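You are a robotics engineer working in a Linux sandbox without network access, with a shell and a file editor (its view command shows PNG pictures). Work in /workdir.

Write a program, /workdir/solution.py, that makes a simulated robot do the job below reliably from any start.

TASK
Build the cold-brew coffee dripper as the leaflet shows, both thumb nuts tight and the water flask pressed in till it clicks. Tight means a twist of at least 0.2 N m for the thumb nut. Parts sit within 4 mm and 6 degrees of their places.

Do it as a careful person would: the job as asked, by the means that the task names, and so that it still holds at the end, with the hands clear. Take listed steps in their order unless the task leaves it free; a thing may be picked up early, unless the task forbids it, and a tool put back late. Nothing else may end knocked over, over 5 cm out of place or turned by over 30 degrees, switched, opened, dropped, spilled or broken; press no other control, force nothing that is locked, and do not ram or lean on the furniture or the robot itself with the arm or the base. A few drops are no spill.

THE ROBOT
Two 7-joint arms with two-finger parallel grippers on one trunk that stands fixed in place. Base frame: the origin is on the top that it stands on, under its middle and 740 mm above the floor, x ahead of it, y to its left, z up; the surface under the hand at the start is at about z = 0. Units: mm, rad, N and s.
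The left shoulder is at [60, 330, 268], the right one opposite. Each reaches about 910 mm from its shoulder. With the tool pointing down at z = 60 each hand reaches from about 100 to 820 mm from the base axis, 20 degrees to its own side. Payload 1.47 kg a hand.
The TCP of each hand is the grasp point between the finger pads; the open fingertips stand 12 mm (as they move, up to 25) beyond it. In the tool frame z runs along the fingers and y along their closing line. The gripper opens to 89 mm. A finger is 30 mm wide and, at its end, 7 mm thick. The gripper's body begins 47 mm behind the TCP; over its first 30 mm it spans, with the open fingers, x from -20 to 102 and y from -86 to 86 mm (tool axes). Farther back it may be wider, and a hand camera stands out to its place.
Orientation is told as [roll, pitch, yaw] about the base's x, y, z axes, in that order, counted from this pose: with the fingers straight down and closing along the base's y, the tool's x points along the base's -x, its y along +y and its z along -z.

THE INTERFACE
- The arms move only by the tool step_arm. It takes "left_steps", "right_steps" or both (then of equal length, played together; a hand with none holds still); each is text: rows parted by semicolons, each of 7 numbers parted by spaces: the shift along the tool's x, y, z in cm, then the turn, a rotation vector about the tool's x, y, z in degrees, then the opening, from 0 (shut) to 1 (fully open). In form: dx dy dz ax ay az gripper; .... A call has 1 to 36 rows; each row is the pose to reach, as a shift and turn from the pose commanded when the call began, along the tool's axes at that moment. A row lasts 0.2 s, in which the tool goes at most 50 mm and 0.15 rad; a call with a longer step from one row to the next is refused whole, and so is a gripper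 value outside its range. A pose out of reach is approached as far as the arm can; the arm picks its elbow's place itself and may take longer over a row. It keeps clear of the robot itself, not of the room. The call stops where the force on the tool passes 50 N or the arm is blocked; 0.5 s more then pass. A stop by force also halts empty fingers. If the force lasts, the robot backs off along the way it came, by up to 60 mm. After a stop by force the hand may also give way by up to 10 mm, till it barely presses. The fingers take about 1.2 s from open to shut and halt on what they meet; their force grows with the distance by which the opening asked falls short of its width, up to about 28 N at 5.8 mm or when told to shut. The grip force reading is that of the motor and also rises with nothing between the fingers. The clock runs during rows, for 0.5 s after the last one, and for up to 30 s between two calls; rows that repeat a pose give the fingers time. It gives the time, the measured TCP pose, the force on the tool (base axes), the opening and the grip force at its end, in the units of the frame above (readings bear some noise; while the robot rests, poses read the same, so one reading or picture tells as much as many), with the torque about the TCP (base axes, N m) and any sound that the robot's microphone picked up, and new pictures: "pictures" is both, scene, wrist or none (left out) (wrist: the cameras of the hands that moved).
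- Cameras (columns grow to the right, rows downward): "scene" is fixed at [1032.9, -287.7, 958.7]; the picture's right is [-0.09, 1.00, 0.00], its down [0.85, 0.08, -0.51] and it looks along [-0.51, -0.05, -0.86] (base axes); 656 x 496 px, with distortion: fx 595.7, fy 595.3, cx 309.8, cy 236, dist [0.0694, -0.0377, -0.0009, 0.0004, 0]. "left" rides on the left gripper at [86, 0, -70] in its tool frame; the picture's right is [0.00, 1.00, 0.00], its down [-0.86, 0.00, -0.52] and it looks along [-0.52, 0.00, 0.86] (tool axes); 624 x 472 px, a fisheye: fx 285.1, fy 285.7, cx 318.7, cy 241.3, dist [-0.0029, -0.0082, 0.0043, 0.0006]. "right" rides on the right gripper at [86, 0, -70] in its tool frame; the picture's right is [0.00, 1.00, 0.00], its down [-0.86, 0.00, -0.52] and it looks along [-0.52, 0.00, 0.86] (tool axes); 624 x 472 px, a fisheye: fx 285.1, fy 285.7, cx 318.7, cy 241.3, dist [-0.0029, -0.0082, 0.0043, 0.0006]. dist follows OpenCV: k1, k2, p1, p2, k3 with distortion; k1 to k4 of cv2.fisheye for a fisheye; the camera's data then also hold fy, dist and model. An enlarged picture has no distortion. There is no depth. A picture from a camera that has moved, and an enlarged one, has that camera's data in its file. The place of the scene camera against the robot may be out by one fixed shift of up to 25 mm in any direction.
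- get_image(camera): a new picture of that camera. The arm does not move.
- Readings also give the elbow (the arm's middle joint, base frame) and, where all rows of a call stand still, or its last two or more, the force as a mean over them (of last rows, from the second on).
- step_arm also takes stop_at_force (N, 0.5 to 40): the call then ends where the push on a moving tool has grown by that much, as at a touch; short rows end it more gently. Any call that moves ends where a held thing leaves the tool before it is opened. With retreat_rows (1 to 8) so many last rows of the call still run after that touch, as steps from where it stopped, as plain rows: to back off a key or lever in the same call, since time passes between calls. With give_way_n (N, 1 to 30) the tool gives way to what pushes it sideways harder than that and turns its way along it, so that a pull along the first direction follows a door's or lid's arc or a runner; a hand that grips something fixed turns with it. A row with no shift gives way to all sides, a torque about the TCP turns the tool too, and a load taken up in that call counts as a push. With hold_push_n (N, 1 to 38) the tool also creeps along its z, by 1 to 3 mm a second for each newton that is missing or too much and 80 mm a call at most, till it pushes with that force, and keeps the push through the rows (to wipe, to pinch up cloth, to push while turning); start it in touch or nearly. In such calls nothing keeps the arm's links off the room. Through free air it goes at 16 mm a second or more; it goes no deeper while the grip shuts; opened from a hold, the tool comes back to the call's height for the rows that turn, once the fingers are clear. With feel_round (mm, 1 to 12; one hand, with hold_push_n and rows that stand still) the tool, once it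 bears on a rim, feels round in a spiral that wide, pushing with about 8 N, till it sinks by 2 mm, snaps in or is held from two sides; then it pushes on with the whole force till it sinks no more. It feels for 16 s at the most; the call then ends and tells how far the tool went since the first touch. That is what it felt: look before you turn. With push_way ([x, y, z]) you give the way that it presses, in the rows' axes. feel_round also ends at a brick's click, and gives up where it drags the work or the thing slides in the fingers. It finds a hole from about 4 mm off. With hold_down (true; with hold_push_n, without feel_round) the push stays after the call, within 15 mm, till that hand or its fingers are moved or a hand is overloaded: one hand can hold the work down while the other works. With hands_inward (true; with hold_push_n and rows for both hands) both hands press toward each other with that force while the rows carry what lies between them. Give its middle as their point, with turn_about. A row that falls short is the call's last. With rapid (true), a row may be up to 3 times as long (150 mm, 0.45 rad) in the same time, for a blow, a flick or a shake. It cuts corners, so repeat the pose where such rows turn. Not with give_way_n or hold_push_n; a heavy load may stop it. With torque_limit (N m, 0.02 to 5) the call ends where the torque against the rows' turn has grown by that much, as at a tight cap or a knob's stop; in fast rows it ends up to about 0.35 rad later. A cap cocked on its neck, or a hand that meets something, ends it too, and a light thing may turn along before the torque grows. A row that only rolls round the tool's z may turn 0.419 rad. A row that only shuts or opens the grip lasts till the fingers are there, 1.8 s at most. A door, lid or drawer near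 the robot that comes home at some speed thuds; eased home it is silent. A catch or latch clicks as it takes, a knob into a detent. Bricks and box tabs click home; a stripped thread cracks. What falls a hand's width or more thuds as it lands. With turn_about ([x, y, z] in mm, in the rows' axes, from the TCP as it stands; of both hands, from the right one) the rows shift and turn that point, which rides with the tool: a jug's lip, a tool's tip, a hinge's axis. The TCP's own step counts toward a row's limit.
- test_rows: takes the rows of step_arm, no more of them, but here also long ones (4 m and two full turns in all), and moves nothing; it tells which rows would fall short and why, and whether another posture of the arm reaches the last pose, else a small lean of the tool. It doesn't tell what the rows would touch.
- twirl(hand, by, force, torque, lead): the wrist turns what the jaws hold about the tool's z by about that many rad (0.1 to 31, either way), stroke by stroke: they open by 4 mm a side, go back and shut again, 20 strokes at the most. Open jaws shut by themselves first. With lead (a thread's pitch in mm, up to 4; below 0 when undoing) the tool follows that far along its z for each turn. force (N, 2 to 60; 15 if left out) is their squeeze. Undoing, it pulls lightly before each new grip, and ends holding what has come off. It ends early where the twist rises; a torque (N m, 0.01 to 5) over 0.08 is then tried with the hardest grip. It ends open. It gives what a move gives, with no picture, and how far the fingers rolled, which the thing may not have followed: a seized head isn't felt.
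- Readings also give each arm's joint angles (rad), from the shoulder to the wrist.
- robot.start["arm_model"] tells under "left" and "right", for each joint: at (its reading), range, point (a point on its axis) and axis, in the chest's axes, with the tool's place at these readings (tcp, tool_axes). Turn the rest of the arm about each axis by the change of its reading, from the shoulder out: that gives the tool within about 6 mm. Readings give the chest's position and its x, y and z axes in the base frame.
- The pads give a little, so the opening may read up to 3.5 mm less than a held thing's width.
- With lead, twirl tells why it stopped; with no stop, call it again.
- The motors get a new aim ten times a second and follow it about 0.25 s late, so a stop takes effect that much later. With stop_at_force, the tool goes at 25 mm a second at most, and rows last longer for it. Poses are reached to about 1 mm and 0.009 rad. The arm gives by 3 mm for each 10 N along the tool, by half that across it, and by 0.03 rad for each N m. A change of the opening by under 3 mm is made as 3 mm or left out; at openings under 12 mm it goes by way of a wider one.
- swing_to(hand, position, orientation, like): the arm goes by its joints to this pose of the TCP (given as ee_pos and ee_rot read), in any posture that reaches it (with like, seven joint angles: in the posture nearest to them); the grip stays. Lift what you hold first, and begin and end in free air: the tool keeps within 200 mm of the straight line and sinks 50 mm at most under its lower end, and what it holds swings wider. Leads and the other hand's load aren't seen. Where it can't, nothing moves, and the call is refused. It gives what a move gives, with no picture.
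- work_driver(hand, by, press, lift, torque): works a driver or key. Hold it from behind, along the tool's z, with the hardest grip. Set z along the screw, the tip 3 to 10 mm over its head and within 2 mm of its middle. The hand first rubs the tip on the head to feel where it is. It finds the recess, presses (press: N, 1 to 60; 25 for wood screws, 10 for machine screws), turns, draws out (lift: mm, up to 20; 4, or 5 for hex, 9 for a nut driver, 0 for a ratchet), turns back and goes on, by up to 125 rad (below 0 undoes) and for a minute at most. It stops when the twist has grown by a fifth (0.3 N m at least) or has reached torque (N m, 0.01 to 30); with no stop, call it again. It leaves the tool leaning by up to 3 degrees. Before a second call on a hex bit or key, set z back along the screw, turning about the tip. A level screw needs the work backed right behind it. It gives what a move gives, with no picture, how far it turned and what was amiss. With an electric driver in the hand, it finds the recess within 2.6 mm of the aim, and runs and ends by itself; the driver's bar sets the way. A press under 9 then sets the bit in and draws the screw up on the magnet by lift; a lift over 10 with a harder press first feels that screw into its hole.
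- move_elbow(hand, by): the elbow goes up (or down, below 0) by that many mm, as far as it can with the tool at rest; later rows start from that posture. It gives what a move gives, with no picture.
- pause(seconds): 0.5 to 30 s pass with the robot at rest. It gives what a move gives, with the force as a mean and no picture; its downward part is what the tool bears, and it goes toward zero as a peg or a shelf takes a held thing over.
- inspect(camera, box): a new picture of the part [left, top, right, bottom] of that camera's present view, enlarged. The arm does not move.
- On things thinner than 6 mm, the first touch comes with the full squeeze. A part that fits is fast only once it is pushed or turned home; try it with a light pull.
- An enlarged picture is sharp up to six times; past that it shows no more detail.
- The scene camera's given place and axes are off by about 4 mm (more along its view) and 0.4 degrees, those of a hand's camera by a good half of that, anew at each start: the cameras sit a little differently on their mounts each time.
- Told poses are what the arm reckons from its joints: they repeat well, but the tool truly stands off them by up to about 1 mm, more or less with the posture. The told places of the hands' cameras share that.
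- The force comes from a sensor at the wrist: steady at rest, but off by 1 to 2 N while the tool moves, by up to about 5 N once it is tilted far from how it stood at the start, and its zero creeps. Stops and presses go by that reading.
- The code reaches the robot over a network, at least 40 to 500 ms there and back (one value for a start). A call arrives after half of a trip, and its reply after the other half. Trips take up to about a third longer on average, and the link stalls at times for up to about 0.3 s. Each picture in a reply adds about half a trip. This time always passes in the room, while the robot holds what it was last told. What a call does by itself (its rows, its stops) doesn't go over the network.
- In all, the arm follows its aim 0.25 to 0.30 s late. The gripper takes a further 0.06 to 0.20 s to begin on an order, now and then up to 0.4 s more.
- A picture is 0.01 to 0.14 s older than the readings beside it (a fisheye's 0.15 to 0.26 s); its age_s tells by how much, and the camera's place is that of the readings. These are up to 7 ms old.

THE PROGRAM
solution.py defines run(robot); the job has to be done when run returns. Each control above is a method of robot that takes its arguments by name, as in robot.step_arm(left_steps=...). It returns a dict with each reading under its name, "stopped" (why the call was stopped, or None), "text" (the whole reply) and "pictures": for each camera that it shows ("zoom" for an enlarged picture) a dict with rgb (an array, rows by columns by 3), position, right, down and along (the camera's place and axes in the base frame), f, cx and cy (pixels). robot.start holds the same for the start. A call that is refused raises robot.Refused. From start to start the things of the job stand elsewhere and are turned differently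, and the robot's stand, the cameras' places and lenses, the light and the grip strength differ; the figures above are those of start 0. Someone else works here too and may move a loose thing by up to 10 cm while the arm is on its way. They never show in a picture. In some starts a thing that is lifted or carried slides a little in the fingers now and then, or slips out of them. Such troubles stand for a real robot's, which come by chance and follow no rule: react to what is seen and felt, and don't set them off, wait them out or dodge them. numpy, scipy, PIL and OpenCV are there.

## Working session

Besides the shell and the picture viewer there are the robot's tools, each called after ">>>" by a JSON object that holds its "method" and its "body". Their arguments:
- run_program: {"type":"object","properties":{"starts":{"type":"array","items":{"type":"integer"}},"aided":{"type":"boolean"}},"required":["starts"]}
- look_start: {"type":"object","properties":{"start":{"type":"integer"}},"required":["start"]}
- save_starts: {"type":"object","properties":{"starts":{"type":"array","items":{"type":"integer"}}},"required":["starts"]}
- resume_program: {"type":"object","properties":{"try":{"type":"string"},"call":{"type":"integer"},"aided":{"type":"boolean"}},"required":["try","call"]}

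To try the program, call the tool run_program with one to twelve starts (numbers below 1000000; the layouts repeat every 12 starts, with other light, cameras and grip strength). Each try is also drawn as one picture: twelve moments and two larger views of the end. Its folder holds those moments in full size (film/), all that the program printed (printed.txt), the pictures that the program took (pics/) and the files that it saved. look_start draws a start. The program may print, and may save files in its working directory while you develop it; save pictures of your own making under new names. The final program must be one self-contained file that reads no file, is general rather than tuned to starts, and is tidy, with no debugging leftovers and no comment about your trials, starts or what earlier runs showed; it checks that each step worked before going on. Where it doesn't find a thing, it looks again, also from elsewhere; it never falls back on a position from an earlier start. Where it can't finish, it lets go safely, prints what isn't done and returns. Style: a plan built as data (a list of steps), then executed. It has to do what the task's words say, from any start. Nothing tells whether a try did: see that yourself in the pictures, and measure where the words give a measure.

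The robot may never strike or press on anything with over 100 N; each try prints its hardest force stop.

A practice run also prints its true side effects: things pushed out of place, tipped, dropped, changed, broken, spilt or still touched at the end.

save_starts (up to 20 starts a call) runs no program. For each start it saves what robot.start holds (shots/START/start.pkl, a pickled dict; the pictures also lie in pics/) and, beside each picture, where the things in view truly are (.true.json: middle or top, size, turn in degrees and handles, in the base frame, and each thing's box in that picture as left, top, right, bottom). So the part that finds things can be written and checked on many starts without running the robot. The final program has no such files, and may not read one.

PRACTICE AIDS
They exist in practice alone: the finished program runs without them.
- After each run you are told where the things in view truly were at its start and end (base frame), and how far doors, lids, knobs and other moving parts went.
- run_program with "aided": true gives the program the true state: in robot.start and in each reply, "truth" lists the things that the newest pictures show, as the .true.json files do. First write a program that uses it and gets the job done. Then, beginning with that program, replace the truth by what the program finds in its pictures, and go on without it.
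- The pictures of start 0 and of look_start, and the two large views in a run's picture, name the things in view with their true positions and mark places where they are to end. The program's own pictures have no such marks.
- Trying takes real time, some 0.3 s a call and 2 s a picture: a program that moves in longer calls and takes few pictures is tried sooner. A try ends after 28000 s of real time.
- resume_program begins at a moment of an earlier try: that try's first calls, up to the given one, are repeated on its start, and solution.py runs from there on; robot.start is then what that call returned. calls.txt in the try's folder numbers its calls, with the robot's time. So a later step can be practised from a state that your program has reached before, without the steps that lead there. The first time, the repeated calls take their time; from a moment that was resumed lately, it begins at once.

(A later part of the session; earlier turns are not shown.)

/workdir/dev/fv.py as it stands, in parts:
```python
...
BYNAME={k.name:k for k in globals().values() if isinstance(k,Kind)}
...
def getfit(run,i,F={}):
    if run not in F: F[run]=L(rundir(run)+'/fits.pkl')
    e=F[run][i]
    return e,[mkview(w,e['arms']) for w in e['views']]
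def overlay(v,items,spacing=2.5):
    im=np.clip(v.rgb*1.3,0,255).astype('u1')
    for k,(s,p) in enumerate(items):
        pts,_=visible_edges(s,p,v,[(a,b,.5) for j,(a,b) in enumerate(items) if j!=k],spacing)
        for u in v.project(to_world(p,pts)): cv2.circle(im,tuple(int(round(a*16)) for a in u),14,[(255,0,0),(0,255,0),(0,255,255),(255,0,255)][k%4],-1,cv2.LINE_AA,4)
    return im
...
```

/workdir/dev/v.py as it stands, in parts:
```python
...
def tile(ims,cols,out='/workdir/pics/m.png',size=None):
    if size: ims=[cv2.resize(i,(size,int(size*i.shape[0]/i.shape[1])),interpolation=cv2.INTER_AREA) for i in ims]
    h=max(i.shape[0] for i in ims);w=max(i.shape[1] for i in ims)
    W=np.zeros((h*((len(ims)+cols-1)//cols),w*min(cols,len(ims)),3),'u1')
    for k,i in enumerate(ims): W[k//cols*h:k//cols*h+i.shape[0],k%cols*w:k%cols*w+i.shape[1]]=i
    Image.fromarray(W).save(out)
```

```bash
cd /workdir; sed -n 250,490p src/80_work*; cat src/90_plan*; cat src/00_head*; cat src/20_parts*
```

```text
                self.rig.open(arm, min(FULL_GAP, arm.gap + 10))
            self.rig.withdraw(arm)

    def recover(self, step):
        """Puts down what is held, and finds again what has gone astray."""
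        for body in self.astray:
            unsupported = gaps(around(body, 0), self.planner.things(body)).min() > 8
            if unsupported and body in self.planner.things() and body.home is None:
                self.bodies.remove(body)
        self.clear_hands()
        for body in sorted(self.astray, key=lambda body: body.kind is not PLINTH):
            if body.kind is PLINTH:
                self.scout.seek_dripper()
            elif all(arm.held is not body for arm in self.rig.arms.values()):
                poses = [body.pose] if body in self.bodies else []
                self.bodies[:] = [other for other in self.bodies if other is not body]
                if isinstance(step, Fit) and step.kind is body.kind and not poses and self.depth(step, body, 60):
                    poses = [shifted(self.seat(step).pose, step.rest * Z)]
                self.scout.seek(body.kind, poses, body.middle)
            self.astray.remove(body)

    def stand_clear(self):
        for _ in range(3):
            with contextlib.suppress(*self.mishaps):
                self.clear_hands()
                for arm in self.rig.arms.values():
                    self.rig.park(arm)
                return

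    def survey(self, step):
        self.scout.survey(step.kinds)
        self.parts["plinth"] = self.scout.one(PLINTH)

    def seat(self, step):
        """Where a step's part belongs, by the latest that is known of its hosts."""
        gates = np.array([to_world(self.parts[host].pose, step.place + step.gate * Z) for host in step.hosts])
        along = gates[0] - gates[1] if len(gates) == 2 else self.parts["plinth"].pose[:3, 0]
        return Seat(frame(gates.mean(0) - step.gate * Z, spin(2, yaw_of(along))), step.entry)

    def loose(self):
        return [body for body in self.bodies if body.kind.grip and body.home is None]

    def depth(self, step, body, within=15):
        """How far a part that is at the place of a step has to be lifted to be free of it; 0 if it is elsewhere."""
        offset = body.pose[:3, 3] - self.seat(step).pose[:3, 3]
        return max(1, step.entry - offset[2]) if np.hypot(*offset[:2]) < within and offset[2] > -10 else 0

    def misfit(self, step, body, rest):
        """How far a part is from sitting in its place, or up to rest above it, as a share of what is allowed."""
        offset = body.pose[:3, 3] - self.seat(step).pose[:3, 3]
        offset[2] -= np.clip(offset[2], 0, rest)
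        LOG.say("   seated?", offset, np.degrees(body.tilt))  #DEV
        return max(np.hypot(*offset[:2]) / 3.2, abs(offset[2]) / 2.8, body.tilt / np.radians(min(5, 0.8 * step.entry)))

    def fetch(self, step):
        """Takes up a part in a grip that suits its seat; one that lies wrong, or is hemmed in, is first moved."""
        for _ in range(4):
            parts = [body for body in self.loose() if body.kind is step.kind]
            for body in parts:
                entry = self.depth(step, body)
                visit = self.planner.transfer(body, [self.seat(step)], step.kind is NUT, entry)
                if visit:
                    return self.hands.pick(body, visit, entry)
            distances = {body: gaps(around(body, 0), parts, 99).min() for body in self.loose() if body not in parts}
            neighbours = sorted((body for body in distances if distances[body] < 70), key=distances.get)
            LOG.say("RELAY")  #DEV
            moves = [(body, self.hands.stopovers(body, self.seat(step), step.kind is NUT)) for body in parts]
            moves += [(body, self.hands.resting_places(body)) for body in neighbours]
            if not any(self.hands.relay(body, self.depth(step, body), groups) for body, groups in moves):
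                break
        self.planner.barred.clear()
        raise Astray(parts[0], "can't be gripped where it seems to be")

    def line_up(self, arm, step, grip, height, plays):
        """Measures the held part and its seat in one picture, and holds it at a height over that.

        Plays are how far (mm) the dripper may be off. Tells whether it could, which it can't if the part has slid
        or meets something.
        """
        gate = self.seat(step).pose[:3, 3] + step.gate * Z
        view = self.rig.close_up(arm.side, np.vstack([around(arm.held, 10), gate + 35 * AXES, gate - 35 * AXES]))
        self.hands.look_in_hand(arm, view)
        if not self.scout.track_dripper([view], gate, plays) and plays is PLAYS:
            raise Astray(self.parts["plinth"], "isn't where it was")
        if has_slid(arm, grip):
            return False
        goal = over(arm, self.seat(step), height)
        LOG.say("   miss", (goal @ arm.grip - arm.held.pose)[:3, 3], "h", height_over(arm, self.seat(step)), "turn", np.degrees(apart(goal, arm.pose)[1]))  #DEV
        if apart(goal, arm.pose)[1] < 0.012:
            goal = shifted(arm.pose, (goal @ arm.grip - arm.held.pose)[:3, 3])
        return not self.rig.step(arm, straight(arm.pose, goal, 5), stop_at_force=5)["stopped"]

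    def sink(self, arm, step):
        """Lowers the held part into its seat, feeling round where it catches; tells whether it got there.

        Feeling can tip a part in the fingers, so that the hand sinks without it; a look tells that apart.
        A nut tips so easily that it isn't pushed on unless it has given way.
        """
        seat, grip, heights = self.seat(step), arm.grip, []
        for slack, push in ((min(2.5, step.entry / 5), 10), (3, 10), (3.3, 16), (3.6, None)):
            self.hands.descend(arm, seat, step.gate)
            if heights and (not self.hands.sees_in_hand(arm) or has_slid(arm, grip)):
                LOG.say("   TIPPED")  #DEV
                return False
            heights.append(height_over(arm, seat))
            LOG.say("   stop at", height_over(arm, seat), arm.force)  #DEV
            if heights[-1] < step.rest + slack:
                return True
            if not push or len(heights) > 2 and heights[-1] > max(heights[0], step.gate) - 3:
                return False
            self.rig.step(arm, [arm.pose] * 2, hold_push_n=push, feel_round=3, push_way=(-arm.pose[2, :3]).tolist())
            if step.kind is NUT and height_over(arm, seat) > max(heights[-1] - 1, step.rest + 2.5):
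                return False

    def insert(self, arm, step):
        """Takes the held part to its seat and into it; gives the visit of the hand."""
        for _ in range(3):
            grip = arm.grip
            visit = self.hands.carry(arm, [self.seat(step)])
            if not visit:
                break
            if step.kind.folds == 2:
                self.rig.glide(arm, shifted(arm.pose, 55 * unit(arm.held.pose[:3, 1] * np.sign(
                    arm.held.pose[:3, 1] @ (SHOULDER[arm.side] - arm.pose[:3, 3])))))
            self.rig.sounds = ""
            stages = (step.entry + 15, PLAYS), (step.gate + 5, (0.5, 1.2)), (step.gate + 3, (0.2,))
            if all(self.line_up(arm, step, grip, *stage) for stage in stages) and self.sink(arm, step):
                return visit
            rise = step.entry + 30 - height_over(arm, self.seat(step))
            if rise > 0:
                self.rig.glide(arm, shifted(arm.pose, rise * Z), 5, stop_at_force=25)
        raise Astray(arm.held, "doesn't go in")

    def verify(self, arm, step, body, rest):
        """Makes sure that a part that has been let go of sits at a height over its place.

        One picture does where it leaves no doubt, unless the seat is so shallow that the part could perch on its rim.
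        """
        view = self.rig.close_up(arm.side, around(body, 25))
        self.scout.track_dripper([view], body.middle)
        if self.scout.track(view, body) and self.misfit(step, body, rest) < 0.75 and step.entry > 5:
            return
        views = self.scout.examine(body)
        if not views:
            raise Astray(body, "isn't in its place")
        self.scout.track_dripper(views, body.middle)
        if self.misfit(step, body, rest) > 1:
            raise Setback(f"the {step.part} doesn't sit right")

    def install(self, step):
        body = next((body for body in self.loose() if body.kind is step.kind and self.depth(step, body)
                     and self.misfit(step, body, step.rest) < 1), None)
        if not body:
            arm = next((arm for arm in self.rig.arms.values() if arm.held), None) or self.fetch(step)
            body, visit = arm.held, self.insert(arm, step)
            if step.kind is NUT and np.hypot(*arm.grip[:2, 3]) < 1.5 and angle_between(arm.grip[:3, 2], -Z) < 0.06:
                self.at_nut, arm.held = visit, None
            else:
                self.hands.release(arm, visit)
                self.verify(arm, step, body, step.rest)
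        self.adopt(step, body, step.rest)
        if not self.at_nut:
            self.scout.move_dripper(self.parts["plinth"].pose)

    def adopt(self, step, body, rest):
        """Makes a part one with the dripper, at a height over its place."""
        hosts = [self.parts[host].home for host in step.hosts]
        body.home = frame(np.mean([to_world(home, step.place) for home in hosts], 0) + rest * Z)
        body.pose = shifted(self.seat(step).pose, rest * Z)
        self.parts[step.part] = body

    def reach(self, body, tool):
        """The visit of a hand to a part of the dripper, with the tool at a pose in the part's frame."""
        for side in SIDES:
            visit = self.planner.placing(side, body, [Seat(body.pose, 30)], inverse(tool))
            if visit:
                return visit
        self.planner.barred.clear()
        raise Setback(f"no hand gets to the {body.kind.name}")

    def run_down(self, arm, torque, way):
        """Turns the nut between the fingers down by up to way (mm); tells whether it took the twist.

        Between the bouts of turning, the open hand is brought back onto the nut's axis and to its height.
        """
        start, turns = arm.pose, 0
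        for _ in range(5):
            reply = self.rig.call("twirl", hand=arm.side, by=31, force=15, torque=torque, lead=THREAD_PITCH)
            if reply["stopped"]:
                return "torque asked for" in reply["stopped"]
            turns += reply["fingers rolled"] / (2 * np.pi)
            goal = frame(start[:3, 3] - min(turns * THREAD_PITCH, way) * Z,
                         turn_onto(arm.pose[:3, 2], start[:3, 2]) @ arm.pose[:3, :3])
            arm.opening = arm.gap
            self.rig.step(arm, straight(arm.pose, goal, 2), stop_at_force=6)
        return False

    def tighten(self, step):
        nut, fit_step, visit = self.parts[step.part], self.fits[step.part], self.at_nut
        if not visit:
            visit = self.reach(nut, next(tool for _, axial, tool in grips(NUT) if axial))
            self.hands.approach(nut, visit)
        arm, self.at_nut = self.rig.arms[visit.side], None
        tight = self.run_down(arm, step.torque, nut.pose[2, 3] - self.seat(fit_step).pose[2, 3])
        self.hands.release(arm, visit)
        self.adopt(fit_step, nut, 0)
        nut.home = None
        try:
            self.verify(arm, fit_step, nut, 0)
        except Setback as setback:
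            height = nut.pose[2, 3] - self.seat(fit_step).pose[2, 3]
            if isinstance(setback, Astray) or not self.depth(fit_step, nut, 4):
                self.done.remove(fit_step)
            else:
                self.adopt(fit_step, nut, height)
            raise
        self.adopt(fit_step, nut, 0)
        if not tight:
            raise Setback(f"the {step.part} didn't take the twist")

    def press(self, step):
        body = self.parts[step.part]
        visit = self.reach(body, frame(Z * (body.shape.box[1, 2] + fingertip(RIM_GAP) + 5), POINTING_DOWN))
        visit.opening = RIM_GAP
        arm = self.hands.approach(body, visit)
        start = arm.pose
        for force in step.forces:
            way = int(arm.pose[2, 3] - start[2, 3]) + 23
            self.rig.step(arm, [shifted(arm.pose, -k * Z) for k in range(1, way)],
                          **({"stop_at_force": force} if force <= 40 else {}))
            if clicked := any(sound in self.rig.sounds for sound in ("snap", "click")):
                break
        self.rig.glide(arm, shifted(start, 55 * Z), 10)
        if not clicked:
            raise Setback(f"the {step.part} didn't click")
        self.adopt(self.fits[step.part], body, 0)


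# ---------------------------------------------------------------- the plan

POSTS = ("first post", "second post")
PLAN = [
    Survey((NARROW_SHELF, WIDE_SHELF, POST, POST, FLASK, LID, GLASS, CARAFE, VALVE, NUT, NUT, SIEVE)),
    Fit("first post", POST, ("plinth",), (SPAN, 0, 8), entry=26, gate=26),
    Fit("second post", POST, ("plinth",), (-SPAN, 0, 8), entry=26, gate=26),
    Fit("carafe", CARAFE, ("plinth",), (0, 0, 34), entry=4, gate=4),
    Fit("wide shelf", WIDE_SHELF, POSTS, (0, 0, 121.9), entry=124, gate=100),
    Fit("grounds glass", GLASS, ("wide shelf",), (0, 0, -12), entry=22, gate=22),
    Fit("sieve", SIEVE, ("grounds glass",), (0, 0, 45.1), entry=25, gate=25),
    Fit("narrow shelf", NARROW_SHELF, POSTS, (0, 0, 221.9), entry=24, gate=24),
    Fit("first nut", NUT, POSTS[:1], (0, 0, 232), entry=14, gate=14, rest=9),
    Tighten("first nut", 0.3, "tighten the first nut"),
    Fit("second nut", NUT, POSTS[1:], (0, 0, 232), entry=14, gate=14, rest=9),
    Tighten("second nut", 0.3, "tighten the second nut"),
    Tighten("first nut", 0.3, "make sure that the first nut is still tight"),
    Fit("valve", VALVE, ("narrow shelf",), (0, 0, -18), entry=28, gate=19),
    Fit("flask", FLASK, ("valve",), (0, 0, 32), entry=14, gate=14, rest=1.5),
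    Press("flask", (22, 32, 40, 50), "press the flask in"),
    Fit("lid", LID, ("flask",), (0, 0, 78), entry=7, gate=7),
]


def run(robot):
    builder = Builder(robot, PLAN)
    LOG.rig = builder.rig  #DEV
    left = builder.carry_out()
    LOG.save()  #DEV
    print("Not done: " + "; ".join(step.title for step in left) if left else "The dripper is built.")
"""Builds the cold-brew coffee dripper of the leaflet."""

import collections
import contextlib
import copy
import functools
import itertools
from dataclasses import dataclass

import cv2
import numpy as np
from scipy import ndimage
from scipy.sparse import csgraph
from scipy.spatial.transform import Rotation

# ---------------------------------------------------------------- the kit (mm; z is up in the finished dripper)


@dataclass(eq=False)
class Kind:
    name: str
    shape: Shape
    colour: str = ""
    folds: int = 0          # equal turns about z; 0 for a round part
    grip: tuple = ()        # lowest z, highest z and width of the stretch that the pads take
    leans: tuple = (0, -15, 15, -30, 30, -45, 45, -60, 60, -75, -90, 90, -135, 135)    # degrees from the tool to -z
    play: tuple = ((0.4, 0.4, 0.3), (0.003, 0.003, 0.004))     # how far (mm, rad) it may stand off its place
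    stands: bool = True     # whether it stays upright on a flat top
    clarity: float = 1.0    # how well its edges show; less for glass


def turned(profile, plain=(), rounded=()):
    return Shape(Lathe(profile, plain=plain, rounded=rounded))


def block(length, width, x, y, bottom, top):
    return Slab([rectangle(length, width, x, y)], bottom, top)


def ring(inner, outer, bottom, top, centre=(0, 0)):
    return Lathe([(inner, bottom), (outer, bottom), (outer, top), (inner, top)], centre)


SPAN = 75.1
BOARD_TOP = 11.0
SOCKETS = [rectangle(16.8, 16.8, x) for x in (SPAN, -SPAN)]

PLINTH = Kind("plinth", Shape(Slab([rectangle(210, 110, corner=12.5), *SOCKETS], 2, 34), ring(30.15, 34, 34, 38.1)),
              "walnut", 2, play=(1e-3, 1e-5))
POST = Kind("post", Shape(block(16, 16, 0, 0, 0, 122), block(12, 12, 0, 0, 122, 222),
                          Lathe([(0, 222), (3.7, 222), (3.7, 245), (2.7, 246), (0, 246)], plain=(1, 2))),
            "beech", 4, (62, 121, 16), (-45, -55, -65, -90, 75, 90), (0.3, (0.006, 0.006, 0.02)), False)
WIDE_SHELF = Kind("wide shelf", Shape(Slab([shelf_outline(190, 34, 8.5, 37), circle(23.3),
                                            rectangle(13, 13, SPAN), rectangle(13, 13, -SPAN)], 0.3, 10)),
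                  "walnut", 2, (0, 10, 74), (0,))
NARROW_SHELF = Kind("narrow shelf", Shape(Slab([shelf_outline(190, 34, 8.5, 27), circle(13.4),
                                                circle(4.5, SPAN), circle(4.5, -SPAN)], 0.3, 10)),
                    "walnut", 2, (0, 10, 54), (0,))
CARAFE = Kind("carafe", turned([(0, 0), (26, 0), (29, 3), (29, 53), (23, 68.5), (25, 78.4), (23, 78.4), (21, 68.5),
                                (27, 53), (27, 4), (0, 4)], plain=(4, 6, 7, 8, 9), rounded=(2, 3)),
              "green", 0, (3, 51, 58), clarity=0.8)
GLASS = Kind("grounds glass", turned([(0, 0), (21.3, 0), (22.5, 1.4), (22.5, 22), (27.5, 22), (27.5, 70), (25, 70),
                                      (25, 45.1), (0, 45.1)], plain=(1,)),
             "coffee", 0, (22, 70, 55), clarity=0.85)
SIEVE = Kind("sieve", turned([(0, 0), (22.9, 0), (22.9, 2.7), (22.1, 3.1), (3, 3.1), (3, 24), (8, 24), (8, 39),
                              (7, 40), (0, 40)], plain=(2,)),
             "steel", 0, (24, 39, 16))
NUT = Kind("thumb nut", turned([(4.25, 0), (9, 0), (9, 4), (13.6, 4), (13.6, 16), (4.25, 16)]),
           "brass", 0, (4, 16, 27), (0, -20, 20, -40, 40, -62, 62, -90, 90, -118, 118, 180))
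VALVE = Kind("valve", turned([(0, 0), (1.4, 0), (3, 9), (12.7, 9), (12.7, 28), (20.75, 28), (20.75, 46), (16.3, 46),
                              (15.4, 45), (15.4, 32), (0, 32)], plain=(2, 9)),
             "brass", 0, (28, 46, 41.5), stands=False)
FLASK = Kind("flask", turned([(0, 0), (14.2, 0), (15, 0.8), (15, 16.7), (29, 27.8), (29, 85), (26.5, 85), (26.5, 30),
                              (0, 30)], plain=(1, 7)),
             "blue", 0, (28, 85, 58), clarity=0.82)
LID = Kind("lid", turned([(0, 0), (25.8, 0), (25.8, 7), (29, 7), (29, 12), (28, 13), (7.9, 13), (10, 28), (8, 30),
                          (0, 30)], plain=(1, 2, 5)),
           "walnut", 0, (15, 29, 20))

TALL_HOLDER, LOW_HOLDER = (300, -110), (300, -25)
TABLE = Kind("table", Shape(Ground()))
BOARD = Kind("parts board", Shape(block(740, 340, 0, 0, 0, BOARD_TOP)), "grey", 2)
FIXTURES = Kind("rails and holders",
                Shape(block(10, 115, -100, -92.5, BOARD_TOP, 19), block(10, 115, 60, -92.5, BOARD_TOP, 21),
                      block(180, 10, -255, 95, BOARD_TOP, 19), block(180, 10, -255, -15, BOARD_TOP, 19),
                      ring(13.4, 19, BOARD_TOP, 39, TALL_HOLDER), ring(15.8, 22, BOARD_TOP, 23, LOW_HOLDER)),
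                "", 1)
LEAFLET = Kind("leaflet", Shape(Taper((0, -210, 210, -99, -93), (267, -210, 210, 37, 43)),
                                Taper((0, -210, 210, -97, 97), (6, -210, 210, -97, 97))), "paper", 1)
SHEETS = {BOARD: ((-370, -170, BOARD_TOP), (740, 0, 0), (0, 340, 0)),     # a corner and the sides of the big face
          LEAFLET: ((-210, -99, 0), (420, 0, 0), (0, 136, 267))}
MAST = Kind("mast", Shape(Lathe([(0, 0), (52, 0), (52, 55), (42, 75), (30, 100), (0, 100)]),
                          block(190, 56, -12, 0, 100, 130), Taper((130, -22, 20, -18, 18), (900, -140, 20, -18, 18))))
STAND = Kind("arm base", turned([(0, 0), (63, 0), (63, 12), (46, 12), (46, 320), (0, 320)]))

BERTH = Kind("room round an arm's base that the robot keeps its hands out of",
             turned([(0, 0), (86, 0), (86, 92), (72, 118), (72, 320), (0, 320)]))
FENCE = Kind("room that the cameras don't search",
             Shape(Slab([rectangle(3000, 3000), rectangle(1600, 1580, 400)], 0, 900)))
BEYOND = Kind("room far from the board, where other furniture may stand",
              Shape(Slab([rectangle(3000, 3000), rectangle(1800, 1140)], 0, 190)))
HAZE = Kind("room that unseen things may take",
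            Shape(Slab([rectangle(2400, 2400), circle(250, 60, y=330), circle(250, 60, y=-330)], 0, 290)))
CROWD = Kind("room that unseen parts may take", Shape(block(1000, 620, 0, 0, 0, 90)))


@dataclass(eq=False)
class Body:
    kind: Kind
    pose: np.ndarray
    home: np.ndarray = None     # its pose on the plinth, once it is part of the dripper

    @property
    def shape(self):
        return self.kind.shape

    @property
    def middle(self):
        return to_world(self.pose, self.shape.middle)

    @property
    def tilt(self):
        return angle_between(self.pose[:3, 2], Z)


def gaps(points, bodies, limit=28.0):
    """Distances from points to the nearest of the bodies; limit where that is farther."""
    flat = points.reshape(-1, 3)
    least = np.full(len(flat), float(limit))
    low, high = flat.min(0), flat.max(0)
    for body in bodies:
        corners = to_world(body.pose, body.shape.corners)
        start, end = corners.min(0) - limit, corners.max(0) + limit
        if np.all(start < high) and np.all(end > low):
            near = np.flatnonzero(np.all((flat > start) & (flat < end), 1))
            least[near] = np.minimum(least[near], body.shape.distance(to_local(body.pose, flat[near])))
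    return least.reshape(points.shape[:-1])
```

```bash
cd /workdir; ls runs/033_start128 | head; grep -n "^ *16[0-2][0-9]\b" runs/033_start128/calls.txt | cut -c1-220 | head -32; cat dev/log.py | head -90
```

```text
calls.txt
film
film.png
fits.pkl
log.txt
pics
printed.txt
solution.py
views.pkl
1600:1600 3522.2 s swing_to
1601:1601 3523.4 s pause
1602:1602 3523.6 s inspect
1603:1603 3528.5 s swing_to
1604:1604 3529.7 s pause
1605:1605 3529.9 s inspect
1606:1606 3534.7 s swing_to
1607:1607 3536.0 s pause
1608:1608 3536.2 s inspect
1609:1609 3543.1 s swing_to
1610:1610 3544.3 s swing_to
1611:1611 3545.5 s pause
1612:1612 3545.8 s inspect
1613:1613 3548.6 s swing_to
1614:1614 3550.9 s swing_to
1615:1615 3552.2 s pause
1616:1616 3552.4 s inspect
1617:1617 3556.5 s swing_to
1618:1618 3557.7 s pause
1619:1619 3557.9 s inspect
1620:1620 3564.2 s swing_to
1621:1621 3565.6 s swing_to
1622:1622 3566.8 s pause
1623:1623 3567.0 s inspect
1624:1624 3572.6 s swing_to
1625:1625 3573.9 s pause
1626:1626 3574.1 s get_image
1627:1627 3576.7 s swing_to
1628:1628 3577.9 s pause
1629:1629 3578.1 s get_image
import pickle,time as _time,traceback,sys
np.set_printoptions(precision=2,suppress=True,linewidth=200)
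class Log:
    def __init__(s): s.fits=[]; s.lines=[]; s.n=0; s.t=0; s.vs={}; s.rig=None; s.hush=False
    def call(s,control,args,reply):
        s.n+=1; s.t=reply['time']
        side=args.get('hand') or ('left' if 'left_steps' in args else 'right')
        if control!='pause': s.lines.append(f"   [{s.n}] t{s.t:.0f} {control} {side[0]} { {k:(v if k[-5:]!='steps' else v.count(';')+1) for k,v in args.items() if k not in ('hand','like','position','orientation','push_way')} } -> {reply[side+'_ee_pos']} F{reply[side+'_contact_force']} g{reply[side+'_finger_gap']} {(reply['stopped'] or '').split('; the commanded')[0]} {[l for l in reply['text'].splitlines() if not l.startswith(('left','right','time','chest','stopped','fingers r')) or l.startswith('fingers r')] or ''}")
    def pic(s): s.n+=1
    def say(s,*a):
        s.lines.append(' '.join(('%.2f'%x if isinstance(x,(float,np.floating)) else str(x)) for x in a).replace('np.float64','').replace('array','').replace('\n',' '))
    def keep(s,items,play): s.items,s.play=items,play
    def pack(s,v):
        if not hasattr(v,'packed'): v.packed=cv2.imencode('.jpg',v.rgb,[1,96])[1]
        return dict(png=v.packed,f=v.focal,c=v.centre,model=v.model,dist=v.dist,camera=v.camera,grey=v.grey,arms=getattr(v,'arms',None),cam=getattr(v,'cam',None))
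    def views(s,tag,views):
        if s.rig: s.vs.setdefault(tag,[]).append(dict(views=[s.pack(v) for v in views],bodies=[(b.kind.name,b.pose) for b in s.rig.planner.bodies]))
    def fit(s,views,ag):
        if not s.rig or s.hush: return
        f=sys._getframe(1); tag=f.f_code.co_name
        while tag in ('best_fit','measure'): f=f.f_back; tag=f.f_code.co_name
        names={id(k.shape):k.name for k in globals().values() if isinstance(k,Kind)}
        b=s.items[0][1]; b=b.rides_on or b
        s.say(f'  fit#{len(s.fits)}',tag,names.get(id(s.items[0][0])),f'| {ag:.2f} p{s.play} {b.departure[:3].round(1)} {np.degrees(b.departure[3:]).round(1)}')
        s.fits.append(dict(tag=tag,views=[s.pack(v) for v in views],
            items=[(names.get(id(sh)),b.pose,b.prior@inverse(b.pivot),b.stiffness,b.pivot) for sh,b in s.items],ag=[ag],arms={k:(a.pose,a.joints,a.gap) for k,a in s.rig.arms.items()},bodies=[(b.kind.name,b.pose) for b in s.rig.planner.bodies]))
    def save(s):
        open('log.txt','w').write('\n'.join(s.lines)); pickle.dump(s.fits,open('fits.pkl','wb')); pickle.dump(s.vs,open('views.pkl','wb'))
LOG=Log()
```

```bash
cd /workdir; cat src/40_arm.py; cat dev/t52.py | head -70
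```

```text
# ---------------------------------------------------------------- the arms and hands as models

SIDES = ("right", "left")
OTHER = {"right": "left", "left": "right"}
PARKED = {"right": (130, -600, 400), "left": (310, 410, 450)}
SHOULDER = {"left": np.array([60.0, 330, 268]), "right": np.array([60.0, -330, 268])}
JOINT_SIGN = {"left": np.array([-1.0, 1, -1, 1, -1, 1, -1]), "right": np.ones(7)}
JOINT_LOW = np.array([-3.054, -2.024, -3.054, -0.052, -3.054, -1.658, -3.054])
JOINT_HIGH = np.array([3.054, 2.059, 3.054, 3.159, 3.054, 3.106, 3.054])
JOINT_LEVERS = np.array([500.0, 500, 300, 400, 200, 250, 110])     # mm that the hand goes for each rad
RAISE = np.array([0, -1.0, 0, 0, 0, -0.4, 0])                       # turns of the joints that raise the hand
GAZE = np.radians(18)                                               # lean of the tool from a line of sight
UPPER_ARM, FOREARM, WRIST = np.array([52.5, 0, 293]), np.array([-77.5, 0, 342.5]), np.array([-76, 0, 246.9])
POINTING_DOWN = np.diag([-1.0, 1, -1])
HAND_CAMERA = np.array([86.0, 0, -70])
FULL_GAP = 88.9
PAD_LENGTH, PAD_HALF_WIDTH = 42.0, 15.0


def links(side, joints):
    """Axes of the seven links, and the places of the elbow, the wrist and the TCP."""
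    joints = np.asarray(joints) * JOINT_SIGN[side]
    axes = [spin(2, joints[..., 0])]
    for k in range(1, 7):
        axes.append(axes[-1] @ spin(2 - k % 2, joints[..., k]))
    elbow = SHOULDER[side] + axes[2] @ UPPER_ARM
    wrist = elbow + axes[3] @ FOREARM
    return axes, elbow, wrist, wrist + axes[5] @ WRIST


def tool_pose(side, joints):
    axes, _, _, tcp = links(side, joints)
    pose = np.zeros(tcp.shape[:-1] + (4, 4))
    pose[..., :3, :3], pose[..., :3, 3], pose[..., 3, 3] = axes[6] * [-1, -1, 1], tcp, 1
    return pose


def joint_room(joints):
    return np.minimum(joints - JOINT_LOW, JOINT_HIGH - joints)


def postures(side, pose):
    """Joint angles that reach a tool pose, in closed form for each angle of the last joint."""
    q7 = np.linspace(-2.9, 2.9, 84)
    wrist_axes = pose[:3, :3] @ spin(2, -q7 - np.pi)
    line = pose[:3, 3] - wrist_axes @ WRIST - SHOULDER[side]
    reach = np.linalg.norm(line, axis=1)
    upper, fore = np.linalg.norm(UPPER_ARM), np.linalg.norm(FOREARM)
    found = []
    with np.errstate(invalid="ignore"):
        q4 = (np.arccos((reach ** 2 - upper ** 2 - fore ** 2) / (2 * upper * fore))
              + angle_between(UPPER_ARM, FOREARM))
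        in_forearm = unit(spin(1, -q4) @ UPPER_ARM + FOREARM)
        in_wrist = np.einsum("nji,nj->ni", wrist_axes, unit(line))
        for bend in (1, -1):
            q6 = wrap(bend * np.arccos(in_forearm[:, 2] / np.hypot(in_wrist[:, 0], in_wrist[:, 2]))
                      - np.arctan2(in_wrist[:, 0], in_wrist[:, 2]))
            unbent = np.einsum("nij,nj->ni", spin(1, q6), in_wrist)
            q5 = wrap(np.arctan2(0, in_forearm[:, 0]) - np.arctan2(unbent[:, 1], unbent[:, 0]))
            m = wrist_axes @ spin(1, -q6) @ spin(2, -q5) @ spin(1, -q4)
            for s in (1, -1):
                found.append(np.stack([np.arctan2(s * m[:, 1, 2], s * m[:, 0, 2]), s * np.arccos(m[:, 2, 2]),
                                       np.arctan2(s * m[:, 2, 1], -s * m[:, 2, 0]), q4, q5, q6, q7], 1))
    found = np.concatenate(found) * JOINT_SIGN[side]
    return found[np.all(joint_room(found) > 0.1, 1)]


def strain(side, joints):
    """How awkward a posture is: elbow low, wrist behind the mast, links twisted or straight, joints near their ends."""
    _, elbow, wrist, _ = links(side, joints)
    behind = np.clip(1 - wrist[..., 0] / 100, 0, 1) * (np.abs(wrist[..., 1]) < SHOULDER["left"][1])
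    return ((np.maximum(0, 520 - elbow[..., 2]) / 110) ** 2 + 4 * behind + 0.25 * joints[..., 2] ** 2
            + 0.25 * joints[..., 4] ** 2 + 8 * np.sum(np.maximum(0, 0.45 - joint_room(joints)) ** 2, -1)
            + 8 * np.maximum(0, 0.85 - joints[..., 3]) ** 2 + 5 * np.maximum(0, 0.4 - np.abs(joints[..., 5])) ** 2)


def follow(side, joints, poses):
    """The joint angles with which an arm follows tool poses, or None where it can't."""
    path = []
    for pose in poses:
        before = joints
        for _ in range(8):
            axes, elbow, wrist, tcp = links(side, joints)
            miss = np.concatenate([(pose[:3, 3] - tcp) / 300, turn_vector(pose[:3, :3] @ (axes[6] * [-1, -1, 1]).T)])
            if np.linalg.norm(miss) < 1e-3:
                break
            hinges = np.array([axes[k][:, 2 - k % 2] for k in range(7)]) * JOINT_SIGN[side][:, None]
            levers = tcp - np.array([SHOULDER[side]] * 3 + [elbow, wrist, wrist, tcp])
            jacobian = np.hstack([np.cross(hinges, levers) / 300, hinges])
            joints = joints + jacobian @ np.linalg.solve(jacobian.T @ jacobian + 1e-4 * np.eye(6), miss)
        else:
            return None
        if joint_room(joints).min() < 0.05 or np.abs(joints - before).max() > 0.5:
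            return None
        path.append(joints)


def straight(start, end, spacing=15.0):
    """Tool poses along the straight way from start to end, without the first."""
    distance, angle = apart(start, end)
    count = max(1, int(np.ceil(max(distance / spacing, angle / 0.12))))
    return [blend(start, end, (k + 1) / count) for k in range(count)]


def arm_balls(side, joints):
    """Middles of balls that fill an arm, from the shoulder to the flange; their radii are BALL_RADII."""
    axes, elbow, wrist, tcp = links(side, joints)
    shoulder = SHOULDER[side]
    balls = [shoulder + axes[1] @ [0, y * JOINT_SIGN[side][0], z] for y, z in ((80, 0), (80, 55), (80, 110), (20, 130))]
    balls += [shoulder + axes[2] @ np.array(p, float) for p in ((0, 0, 190), (25, 0, 245), (52, 0, 293))]
    balls += [elbow + axes[3] @ np.array([-77.5 * min(1, z / 80), 0, z]) for z in np.linspace(45, 342.5, 7)]
    balls += [(wrist + tcp) / 2 - axes[6][..., 2] * 115] + [tcp - axes[6][..., 2] * z for z in (245, 205, 170)]
    return np.stack(balls, -2)


BALL_RADII = np.array([47.0] * 4 + [45] * 3 + [44] * 7 + [42] * 4)
BALL_BULGES = np.array([10.0] * 4 + [30, 55, 60] + [60, 55, 35, 30, 40, 50, 50] + [15, 8, 5, 8])
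FOREARM_BALLS, WRIST_BALLS = 7, 12
HAND_BALLS = np.array([[0, 22, -115], [0, -22, -115], [0, 50, -60], [0, -50, -60], [0, 0, -20], [92, 0, -82],
                       [-40, 0, -98]], float)
HAND_BALL_RADII = np.array([36.0, 36, 28, 28, 30, 26, 24])


def fingertip(gap):
    """How far the fingertips stand beyond the TCP; they swing on links of 55 mm."""
    return np.sqrt(55 ** 2 - ((gap - 18) / 2) ** 2) - 30


class Hand:
    """The gripper at one opening, in the tool frame."""

    def __init__(self, gap):
        half, tip = gap / 2, fingertip(gap)
        knee_y = np.interp(gap, [0, 27, 58, 89], [52, 64, 74, 86])
        knee_z = np.interp(gap, [0, 27, 58, 89], [-38, -45, -53, -62])
        root = tip - PAD_LENGTH

        def pair(*pieces):
            return [Taper(*[(z, -x, x, *sorted((s * y0, s * y1))) for z, x, y0, y1 in piece])
                    for piece in pieces for s in (1, -1)]

        fingers = pair([(tip, 15, half, half + 7), (tip - 11, 15, half, half + 7)],
                       [(tip - 11, 15.5, half, half + 13), (root, 15.5, half, half + 13)])
        linkage = pair([(root, 14, half + 3, half + 16), (-72, 14, 14, 26)],
                       [(root + 3, 9, half + 8, half + 18), (knee_z, 9, knee_y - 24, knee_y)],
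                       [(knee_z, 7, knee_y - 24, knee_y + 2), (-88, 7, 40, max(52, knee_y - 18))])
        housing = Taper((-46, -23, 23, -52, 52), (-150, -38, 38, -46, 46))
        extras = [Taper((-78, -58, -25, -18, 18), (-117, -58, -25, -18, 18)),
                  Taper((-62, 75, 104, -18, 18), (-100, 80, 112, -18, 18)),
                  Taper((-85, 72, 90, -8, 8), (-125, 30, 48, -8, 8))]
        self.shape = Shape(*fingers, *linkage, housing)
        self.fine = Shape(*fingers).skin(5.2)
        self.coarse = Shape(*linkage, housing, *extras).skin(13)
        self.points = np.vstack([self.fine, self.coarse])
        self.radii = np.concatenate([np.zeros(len(self.fine)), np.full(len(self.coarse), 4.0)])


@functools.cache
def hand_at(gap):
    return Hand(gap)


def hand(gap):
    return hand_at(round(min(max(gap, 0), FULL_GAP)))


"""reproduce route failures"""
from fv import *
import fake, re, unittest.mock as _m
G=best_fit.__globals__; G["LOG"]=_m.MagicMock()
def cases(pattern):
    for d in sorted(glob.glob('/workdir/runs/'+pattern)):
        last=None; prev=''; gap=88.8; F=None
        for l in open(d+'/log.txt'):
            m=re.search(r'fit#(\d+)',l)
            if m: last=int(m[1]); lastline=l
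            m=re.search(r' g(\d+\.\d)',l)
            if m: gap=float(m[1])
            if l.startswith('NOWAY') and not prev.startswith(('REFUSED','POSTURE')) and last is not None and 'held' not in lastline:
                a,b=[np.array(eval(x)) for x in re.findall(r'\((\[.*?\])\)',l)]
                F=F or L(d+'/fits.pkl'); e=F[last]
                yield d.split('/')[-1],a,b,gap,e['bodies'],e['arms']
            prev=l
def setup(c):
    run,a,b,gap,bodies,arms=c
    robot=fake.Fake(0); robot.r.update(stopped=None,text=''); B=Builder(robot,PLAN)
    B.bodies[:]=[Body(BYNAME[n],p) for n,p in bodies]
    B.planner.shunned[1:]=[Body(BEYOND,B.planner.one(BOARD).pose)]
    arm=B.rig.arms['right']; arm.joints=a; arm.gap=gap; arm.pose=tool_pose('right',a)
    B.rig.arms['left'].joints=B.rig.arms['left'].rest
    return B,arm
if __name__=='__main__':
  for c in cases('03[01]_start*'):
    B,arm=setup(c); run,a,b=c[:3]; P=B.planner
    t=time.time(); r=P.route(arm,b,True,17)
    ends=np.array([a,b])
    print(run,a,b,'tcp',tool_pose('right',b)[:3,3].round(),'room',P.swing_gaps(arm,ends).round(),'hand',hand_gaps(tool_pose('right',ends),arm.gap,P.obstacles()).round(),'route',r and len(r),'%.0fs'%(time.time()-t))
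    for name,q in (('start',a),('goal',b)):
        es=np.reshape(list(escapes('right',q)),(-1,7))
        print('    ',name,len(es),P.swing_gaps(arm,es).round() if len(es) else '',[int(P.can_swing(arm,q,e,17,1e9)) for e in es], 'strain',strain('right',es).round(), 'jr',joint_room(es).min(1).round(2))
```

```bash
cd /workdir; grep -n "\[1[56][0-9][0-9]\]" runs/033_start128/log.txt | awk -F: '{print $1}' | sed -n '1p;$p'; awk '/\[1594\]/{f=1} f{print} /\[1630\]/{exit}' runs/033_start128/log.txt | cut -c1-200 | head -60; ls runs/033_start128/pics | sed -n '/^160/,/^163/p' | head -30; cat dev/fv.py
```

```text
1021
1128
   [1594] t3511 swing_to r {} -> [454.1, -214.5, 605.1] F[0.5, 0.0, 1.3] g88.9  
   [1595] t3514 swing_to r {} -> [322.3, -372.3, 226.4] F[0.2, 0.0, 1.3] g88.9  
   [1598] t3517 swing_to r {} -> [341.2, -399.8, 352.5] F[0.2, 0.0, 1.5] g88.9  
   [1599] t3521 swing_to r {} -> [269.2, -129.7, 352.1] F[0.5, 0.1, 0.9] g88.9  
   [1600] t3522 swing_to r {} -> [266.5, -163.0, 227.1] F[0.6, 0.2, 1.2] g88.9  
  fit#175 examine thumb nut | 0.39 p3 [ 0.9  2.6 -2.9] [24.5 -8.6  2.5]
   alikes [0.03 0.31 0.26]
   [1603] t3528 swing_to r {} -> [550.0, -102.9, 166.8] F[0.6, 0.4, 1.3] g88.9  
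   [1606] t3535 swing_to r {} -> [511.3, -35.2, 167.4] F[0.9, 0.0, 1.4] g88.9  
  fit#176 examine thumb nut | 0.43 p3 [-2.6 -0.3  3.7] [ 3.6 -4.9  3.4]
   alikes [0.29 0.44 0.46]
  fit#177 examine thumb nut | 0.43 p3 [ 0.1  0.3 -0.5] [ 0. -0. -0.]
   [1609] t3543 swing_to r {} -> [342.1, -369.2, 306.4] F[0.8, 0.2, 1.5] g88.9  
   [1610] t3544 swing_to r {} -> [329.4, -361.6, 249.4] F[0.7, -0.1, 1.3] g88.9  
   [1613] t3549 swing_to r {} -> [362.8, -309.8, 485.0] F[0.9, 0.4, 1.0] g88.9  
   [1614] t3551 swing_to r {} -> [391.5, -203.5, 186.4] F[0.6, -0.2, 1.3] g88.9  
  fit#178 examine thumb nut | 0.33 p3 [-1.5 -1.7 -1.9] [3.7 0.6 1. ]
   alikes [-0.42 -0.54  0.  ]
   [1617] t3556 swing_to r {} -> [281.5, 187.4, 160.0] F[0.5, -0.2, 1.6] g88.9  
   [1620] t3564 swing_to r {} -> [244.8, 242.3, 425.9] F[0.5, -0.1, 1.2] g88.9  
   [1621] t3566 swing_to r {} -> [247.7, 219.5, 166.6] F[0.2, -0.2, 1.1] g88.9  
  fit#179 examine thumb nut | 0.34 p3 [-0.5 -1.1  6.2] [-2.7  2.3 -1.3]
   alikes [0.34 0.13 0.22]
  fit#180 examine thumb nut | 0.45 p3 [-0.5  1.  -0.6] [-0.  0. -0.]
SETBACK can't find the thumb nut 
===== set in the second nut
   [1624] t3573 swing_to r {} -> [565.9, -23.9, 240.5] F[0.5, -0.1, 1.5] g88.9  
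   [1627] t3577 swing_to r {} -> [452.9, -24.6, 240.4] F[0.6, 0.1, 1.6] g88.9  
   [1630] t3584 swing_to r {} -> [432.9, -157.0, 280.5] F[0.5, 0.1, 1.3] g88.9  
1602_right.json
1602_right.png
1606_right.json
1606_right.png
1609_right.json
1609_right.png
160_zoom.json
160_zoom.png
1613_zoom.json
1613_zoom.png
1618_zoom.json
1618_zoom.png
1622_right.json
1622_right.png
1625_right.json
1625_right.png
1628_right.json
1628_right.png
1631_right.json
"""fv.py run cols idx... : overlay logged fits"""
from sv import *
BYNAME={k.name:k for k in globals().values() if isinstance(k,Kind)}
def mkview(w,arms=None):
    pic=dict(rgb=cv2.imdecode(w['png'],1),f=w['f'][0],fy=w['f'][1],cx=w['c'][0],cy=w['c'][1],model=w['model'],dist=w['dist'])
    blinds=[(b.shape,b.pose,3.0) for b in ROBOT]
    for s,(pose,q,gap) in (w.get('arms') or arms).items():
        blinds.append((hand(gap).shape,pose,1.2) if np.linalg.norm(pose[:3,3]-w['camera'][:3,3])<130 else (Shape(Balls(*whole_arm(s,q))),np.eye(4),15.))
    v=View(pic,w['camera'],blinds,w['grey']); v.cam=w.get('cam'); return v
def rundir(run): return glob.glob(f'/workdir/runs/{run}*')[0] if 'start' not in run else f'/workdir/runs/{run}'
def getfit(run,i,F={}):
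    if run not in F: F[run]=L(rundir(run)+'/fits.pkl')
    e=F[run][i]
    return e,[mkview(w,e['arms']) for w in e['views']]
def overlay(v,items,spacing=2.5):
    im=np.clip(v.rgb*1.3,0,255).astype('u1')
    for k,(s,p) in enumerate(items):
        pts,_=visible_edges(s,p,v,[(a,b,.5) for j,(a,b) in enumerate(items) if j!=k],spacing)
        for u in v.project(to_world(p,pts)): cv2.circle(im,tuple(int(round(a*16)) for a in u),14,[(255,0,0),(0,255,0),(0,255,255),(255,0,255)][k%4],-1,cv2.LINE_AA,4)
    return im
if __name__=='__main__':
    ims=[]; run=sys.argv[1]
    for i in sys.argv[3:]:
        if ':' in i: run,i=i.split(':')
        e,vs=getfit(run,int(i))
        for v in vs[:2]:
            im=overlay(v,[(BYNAME[n].shape,p) for n,p,*_ in e['items']])
            cv2.putText(im,f"{i} {e['tag']} "+' '.join('%.2f'%a for a in e['ag']),(4,20),0,.7,(255,255,0),2,cv2.LINE_AA); ims.append(im)
    tile(ims,int(sys.argv[2]),size=min(624,1800//int(sys.argv[2])))
```

```bash
cd /workdir/dev; cat > t60.py <<'E'
from fv import *
run='033_start128'
ims=[]
for i in (175,176,178,179):
    e,vs=getfit(run,i)
    B=[(n,p) for n,p in e['bodies']]
    for v,w in zip(vs,e['views']):
        items=[(BYNAME[n].shape,p) for n,p in B if n in('plinth','post','wide shelf','narrow shelf','carafe','grounds glass','thumb nut')]
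        im=overlay(v,items); cv2.putText(im,str(i),(4,20),0,.7,(255,255,0),2); ims.append(im)
        print(i,w['arms']['right'][0][:3,3].round(),w['arms']['right'][1].round(2))
    print([(n,p[:3,3].round()) for n,p in B if n in ('thumb nut','plinth')])
tile(ims,4,size=450)
E
PYTHONPATH=. python3 t60.py
```

```text
Traceback (most recent call last):
  File "/workdir/dev/t60.py", line 1, in <module>
    from fv import *
  File "/workdir/dev/fv.py", line 2, in <module>
    from sv import *
  File "/workdir/dev/sv.py", line 1, in <module>
    from v import *
  File "/workdir/dev/v.py", line 3, in <module>
    exec(''.join(open(f).read() for f in sorted(glob.glob('/workdir/src/*.py'))))
    ~~~~^^^^^^^^^^^^^^^^^^^^^^^^^^^^^^^^^^^^^^^^^^^^^^^^^^^^^^^^^^^^^^^^^^^^^^^^^
  File "<string>", line 10, in <module>
ModuleNotFoundError: No module named 'cv2'
```

View /workdir/pics/m.png

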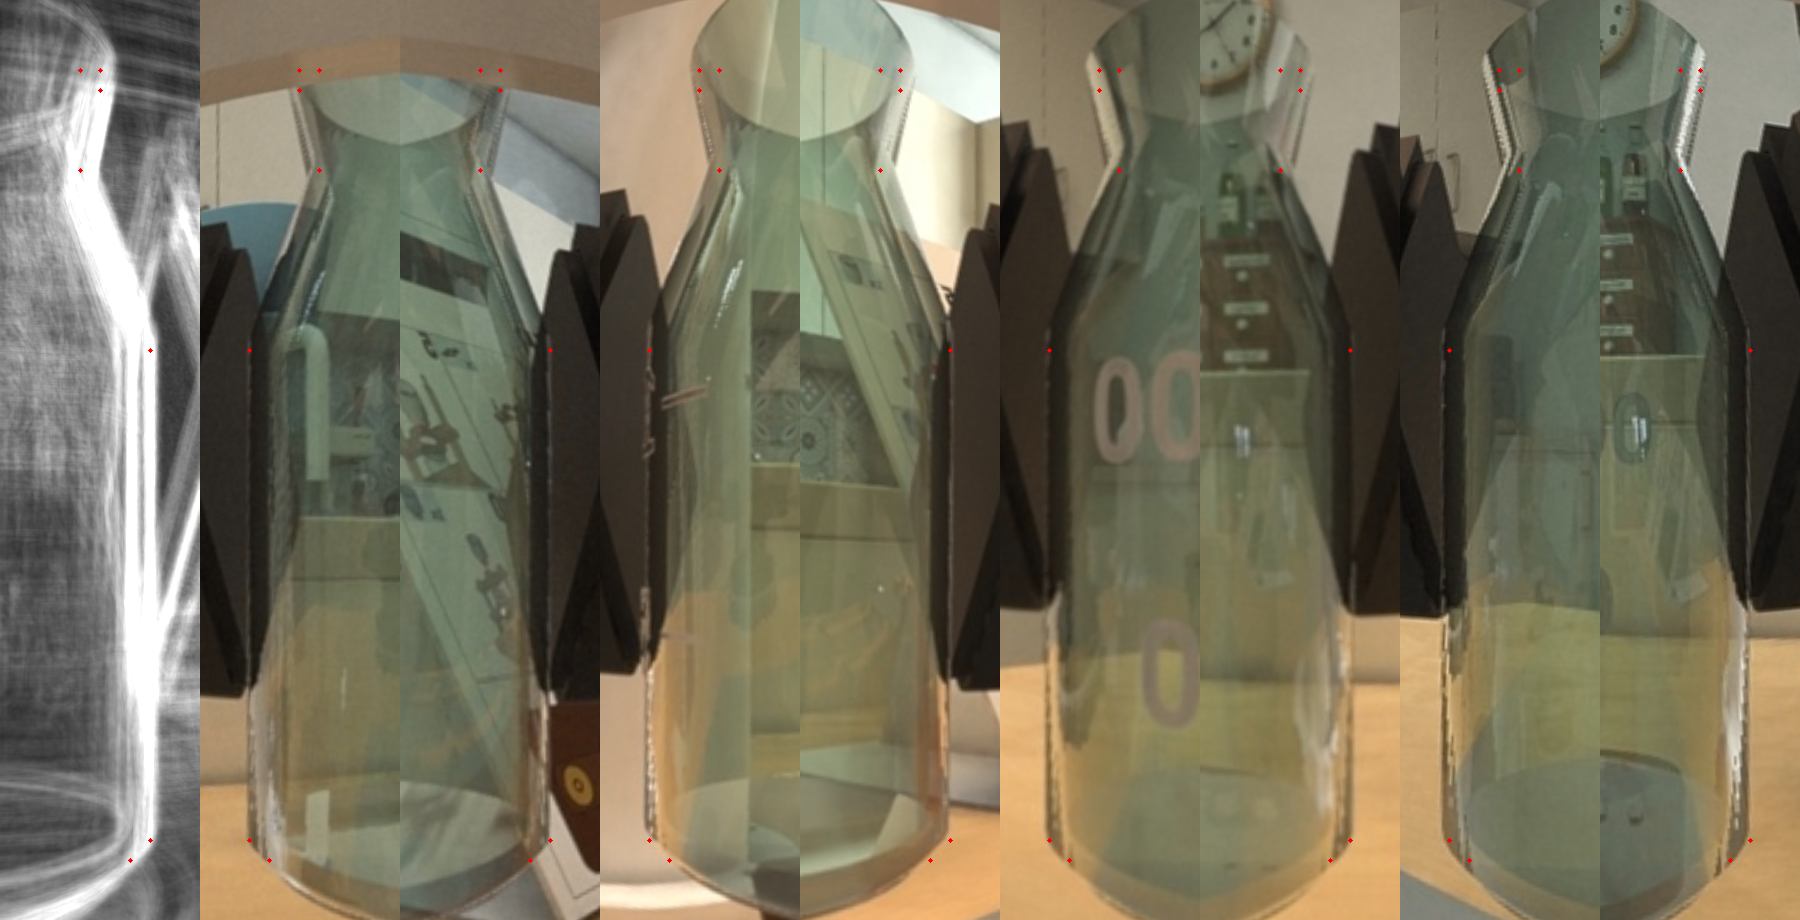

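```bash
cd /workdir/dev; echo $PYTHONPATH; python3 t60.py
```

```text
175 [ 322. -373.  227.] [-0.16 -0.73 -0.44  2.71  0.35  1.22  1.3 ]
175 [ 266. -163.  227.] [ 0.68 -0.74  0.44  2.72 -0.36  1.22 -1.29]
[('plinth', array([ 354., -269.,   11.])), ('thumb nut', array([ 301., -216.,  251.])), ('thumb nut', array([ 365., -254.,   62.]))]
176 [ 550. -103.  167.] [ 0.4   0.2  -0.08  2.04  0.52  0.81  1.65]
176 [511. -35. 167.] [ 0.47  0.2   0.23  2.04 -0.55  0.82 -1.63]
[('plinth', array([ 354., -269.,   11.])), ('thumb nut', array([ 301., -216.,  251.])), ('thumb nut', array([548., -61.,  14.]))]
178 [ 330. -362.  250.] [-0.06 -0.83 -0.29  2.68  0.17  1.19  1.7 ]
178 [ 392. -204.  187.] [ 0.41  0.05  0.21  2.13 -0.38  1.49 -0.53]
[('plinth', array([ 354., -269.,   11.])), ('thumb nut', array([ 301., -216.,  251.])), ('thumb nut', array([ 365., -281.,   58.]))]
179 [282. 187. 160.] [0.7  0.3  0.4  1.96 0.34 0.76 1.78]
179 [248. 219. 167.] [ 0.98  0.36  0.32  1.81 -0.22  0.89 -2.54]
[('plinth', array([ 354., -269.,   11.])), ('thumb nut', array([ 301., -216.,  251.])), ('thumb nut', array([259., 231.,   7.]))]
```

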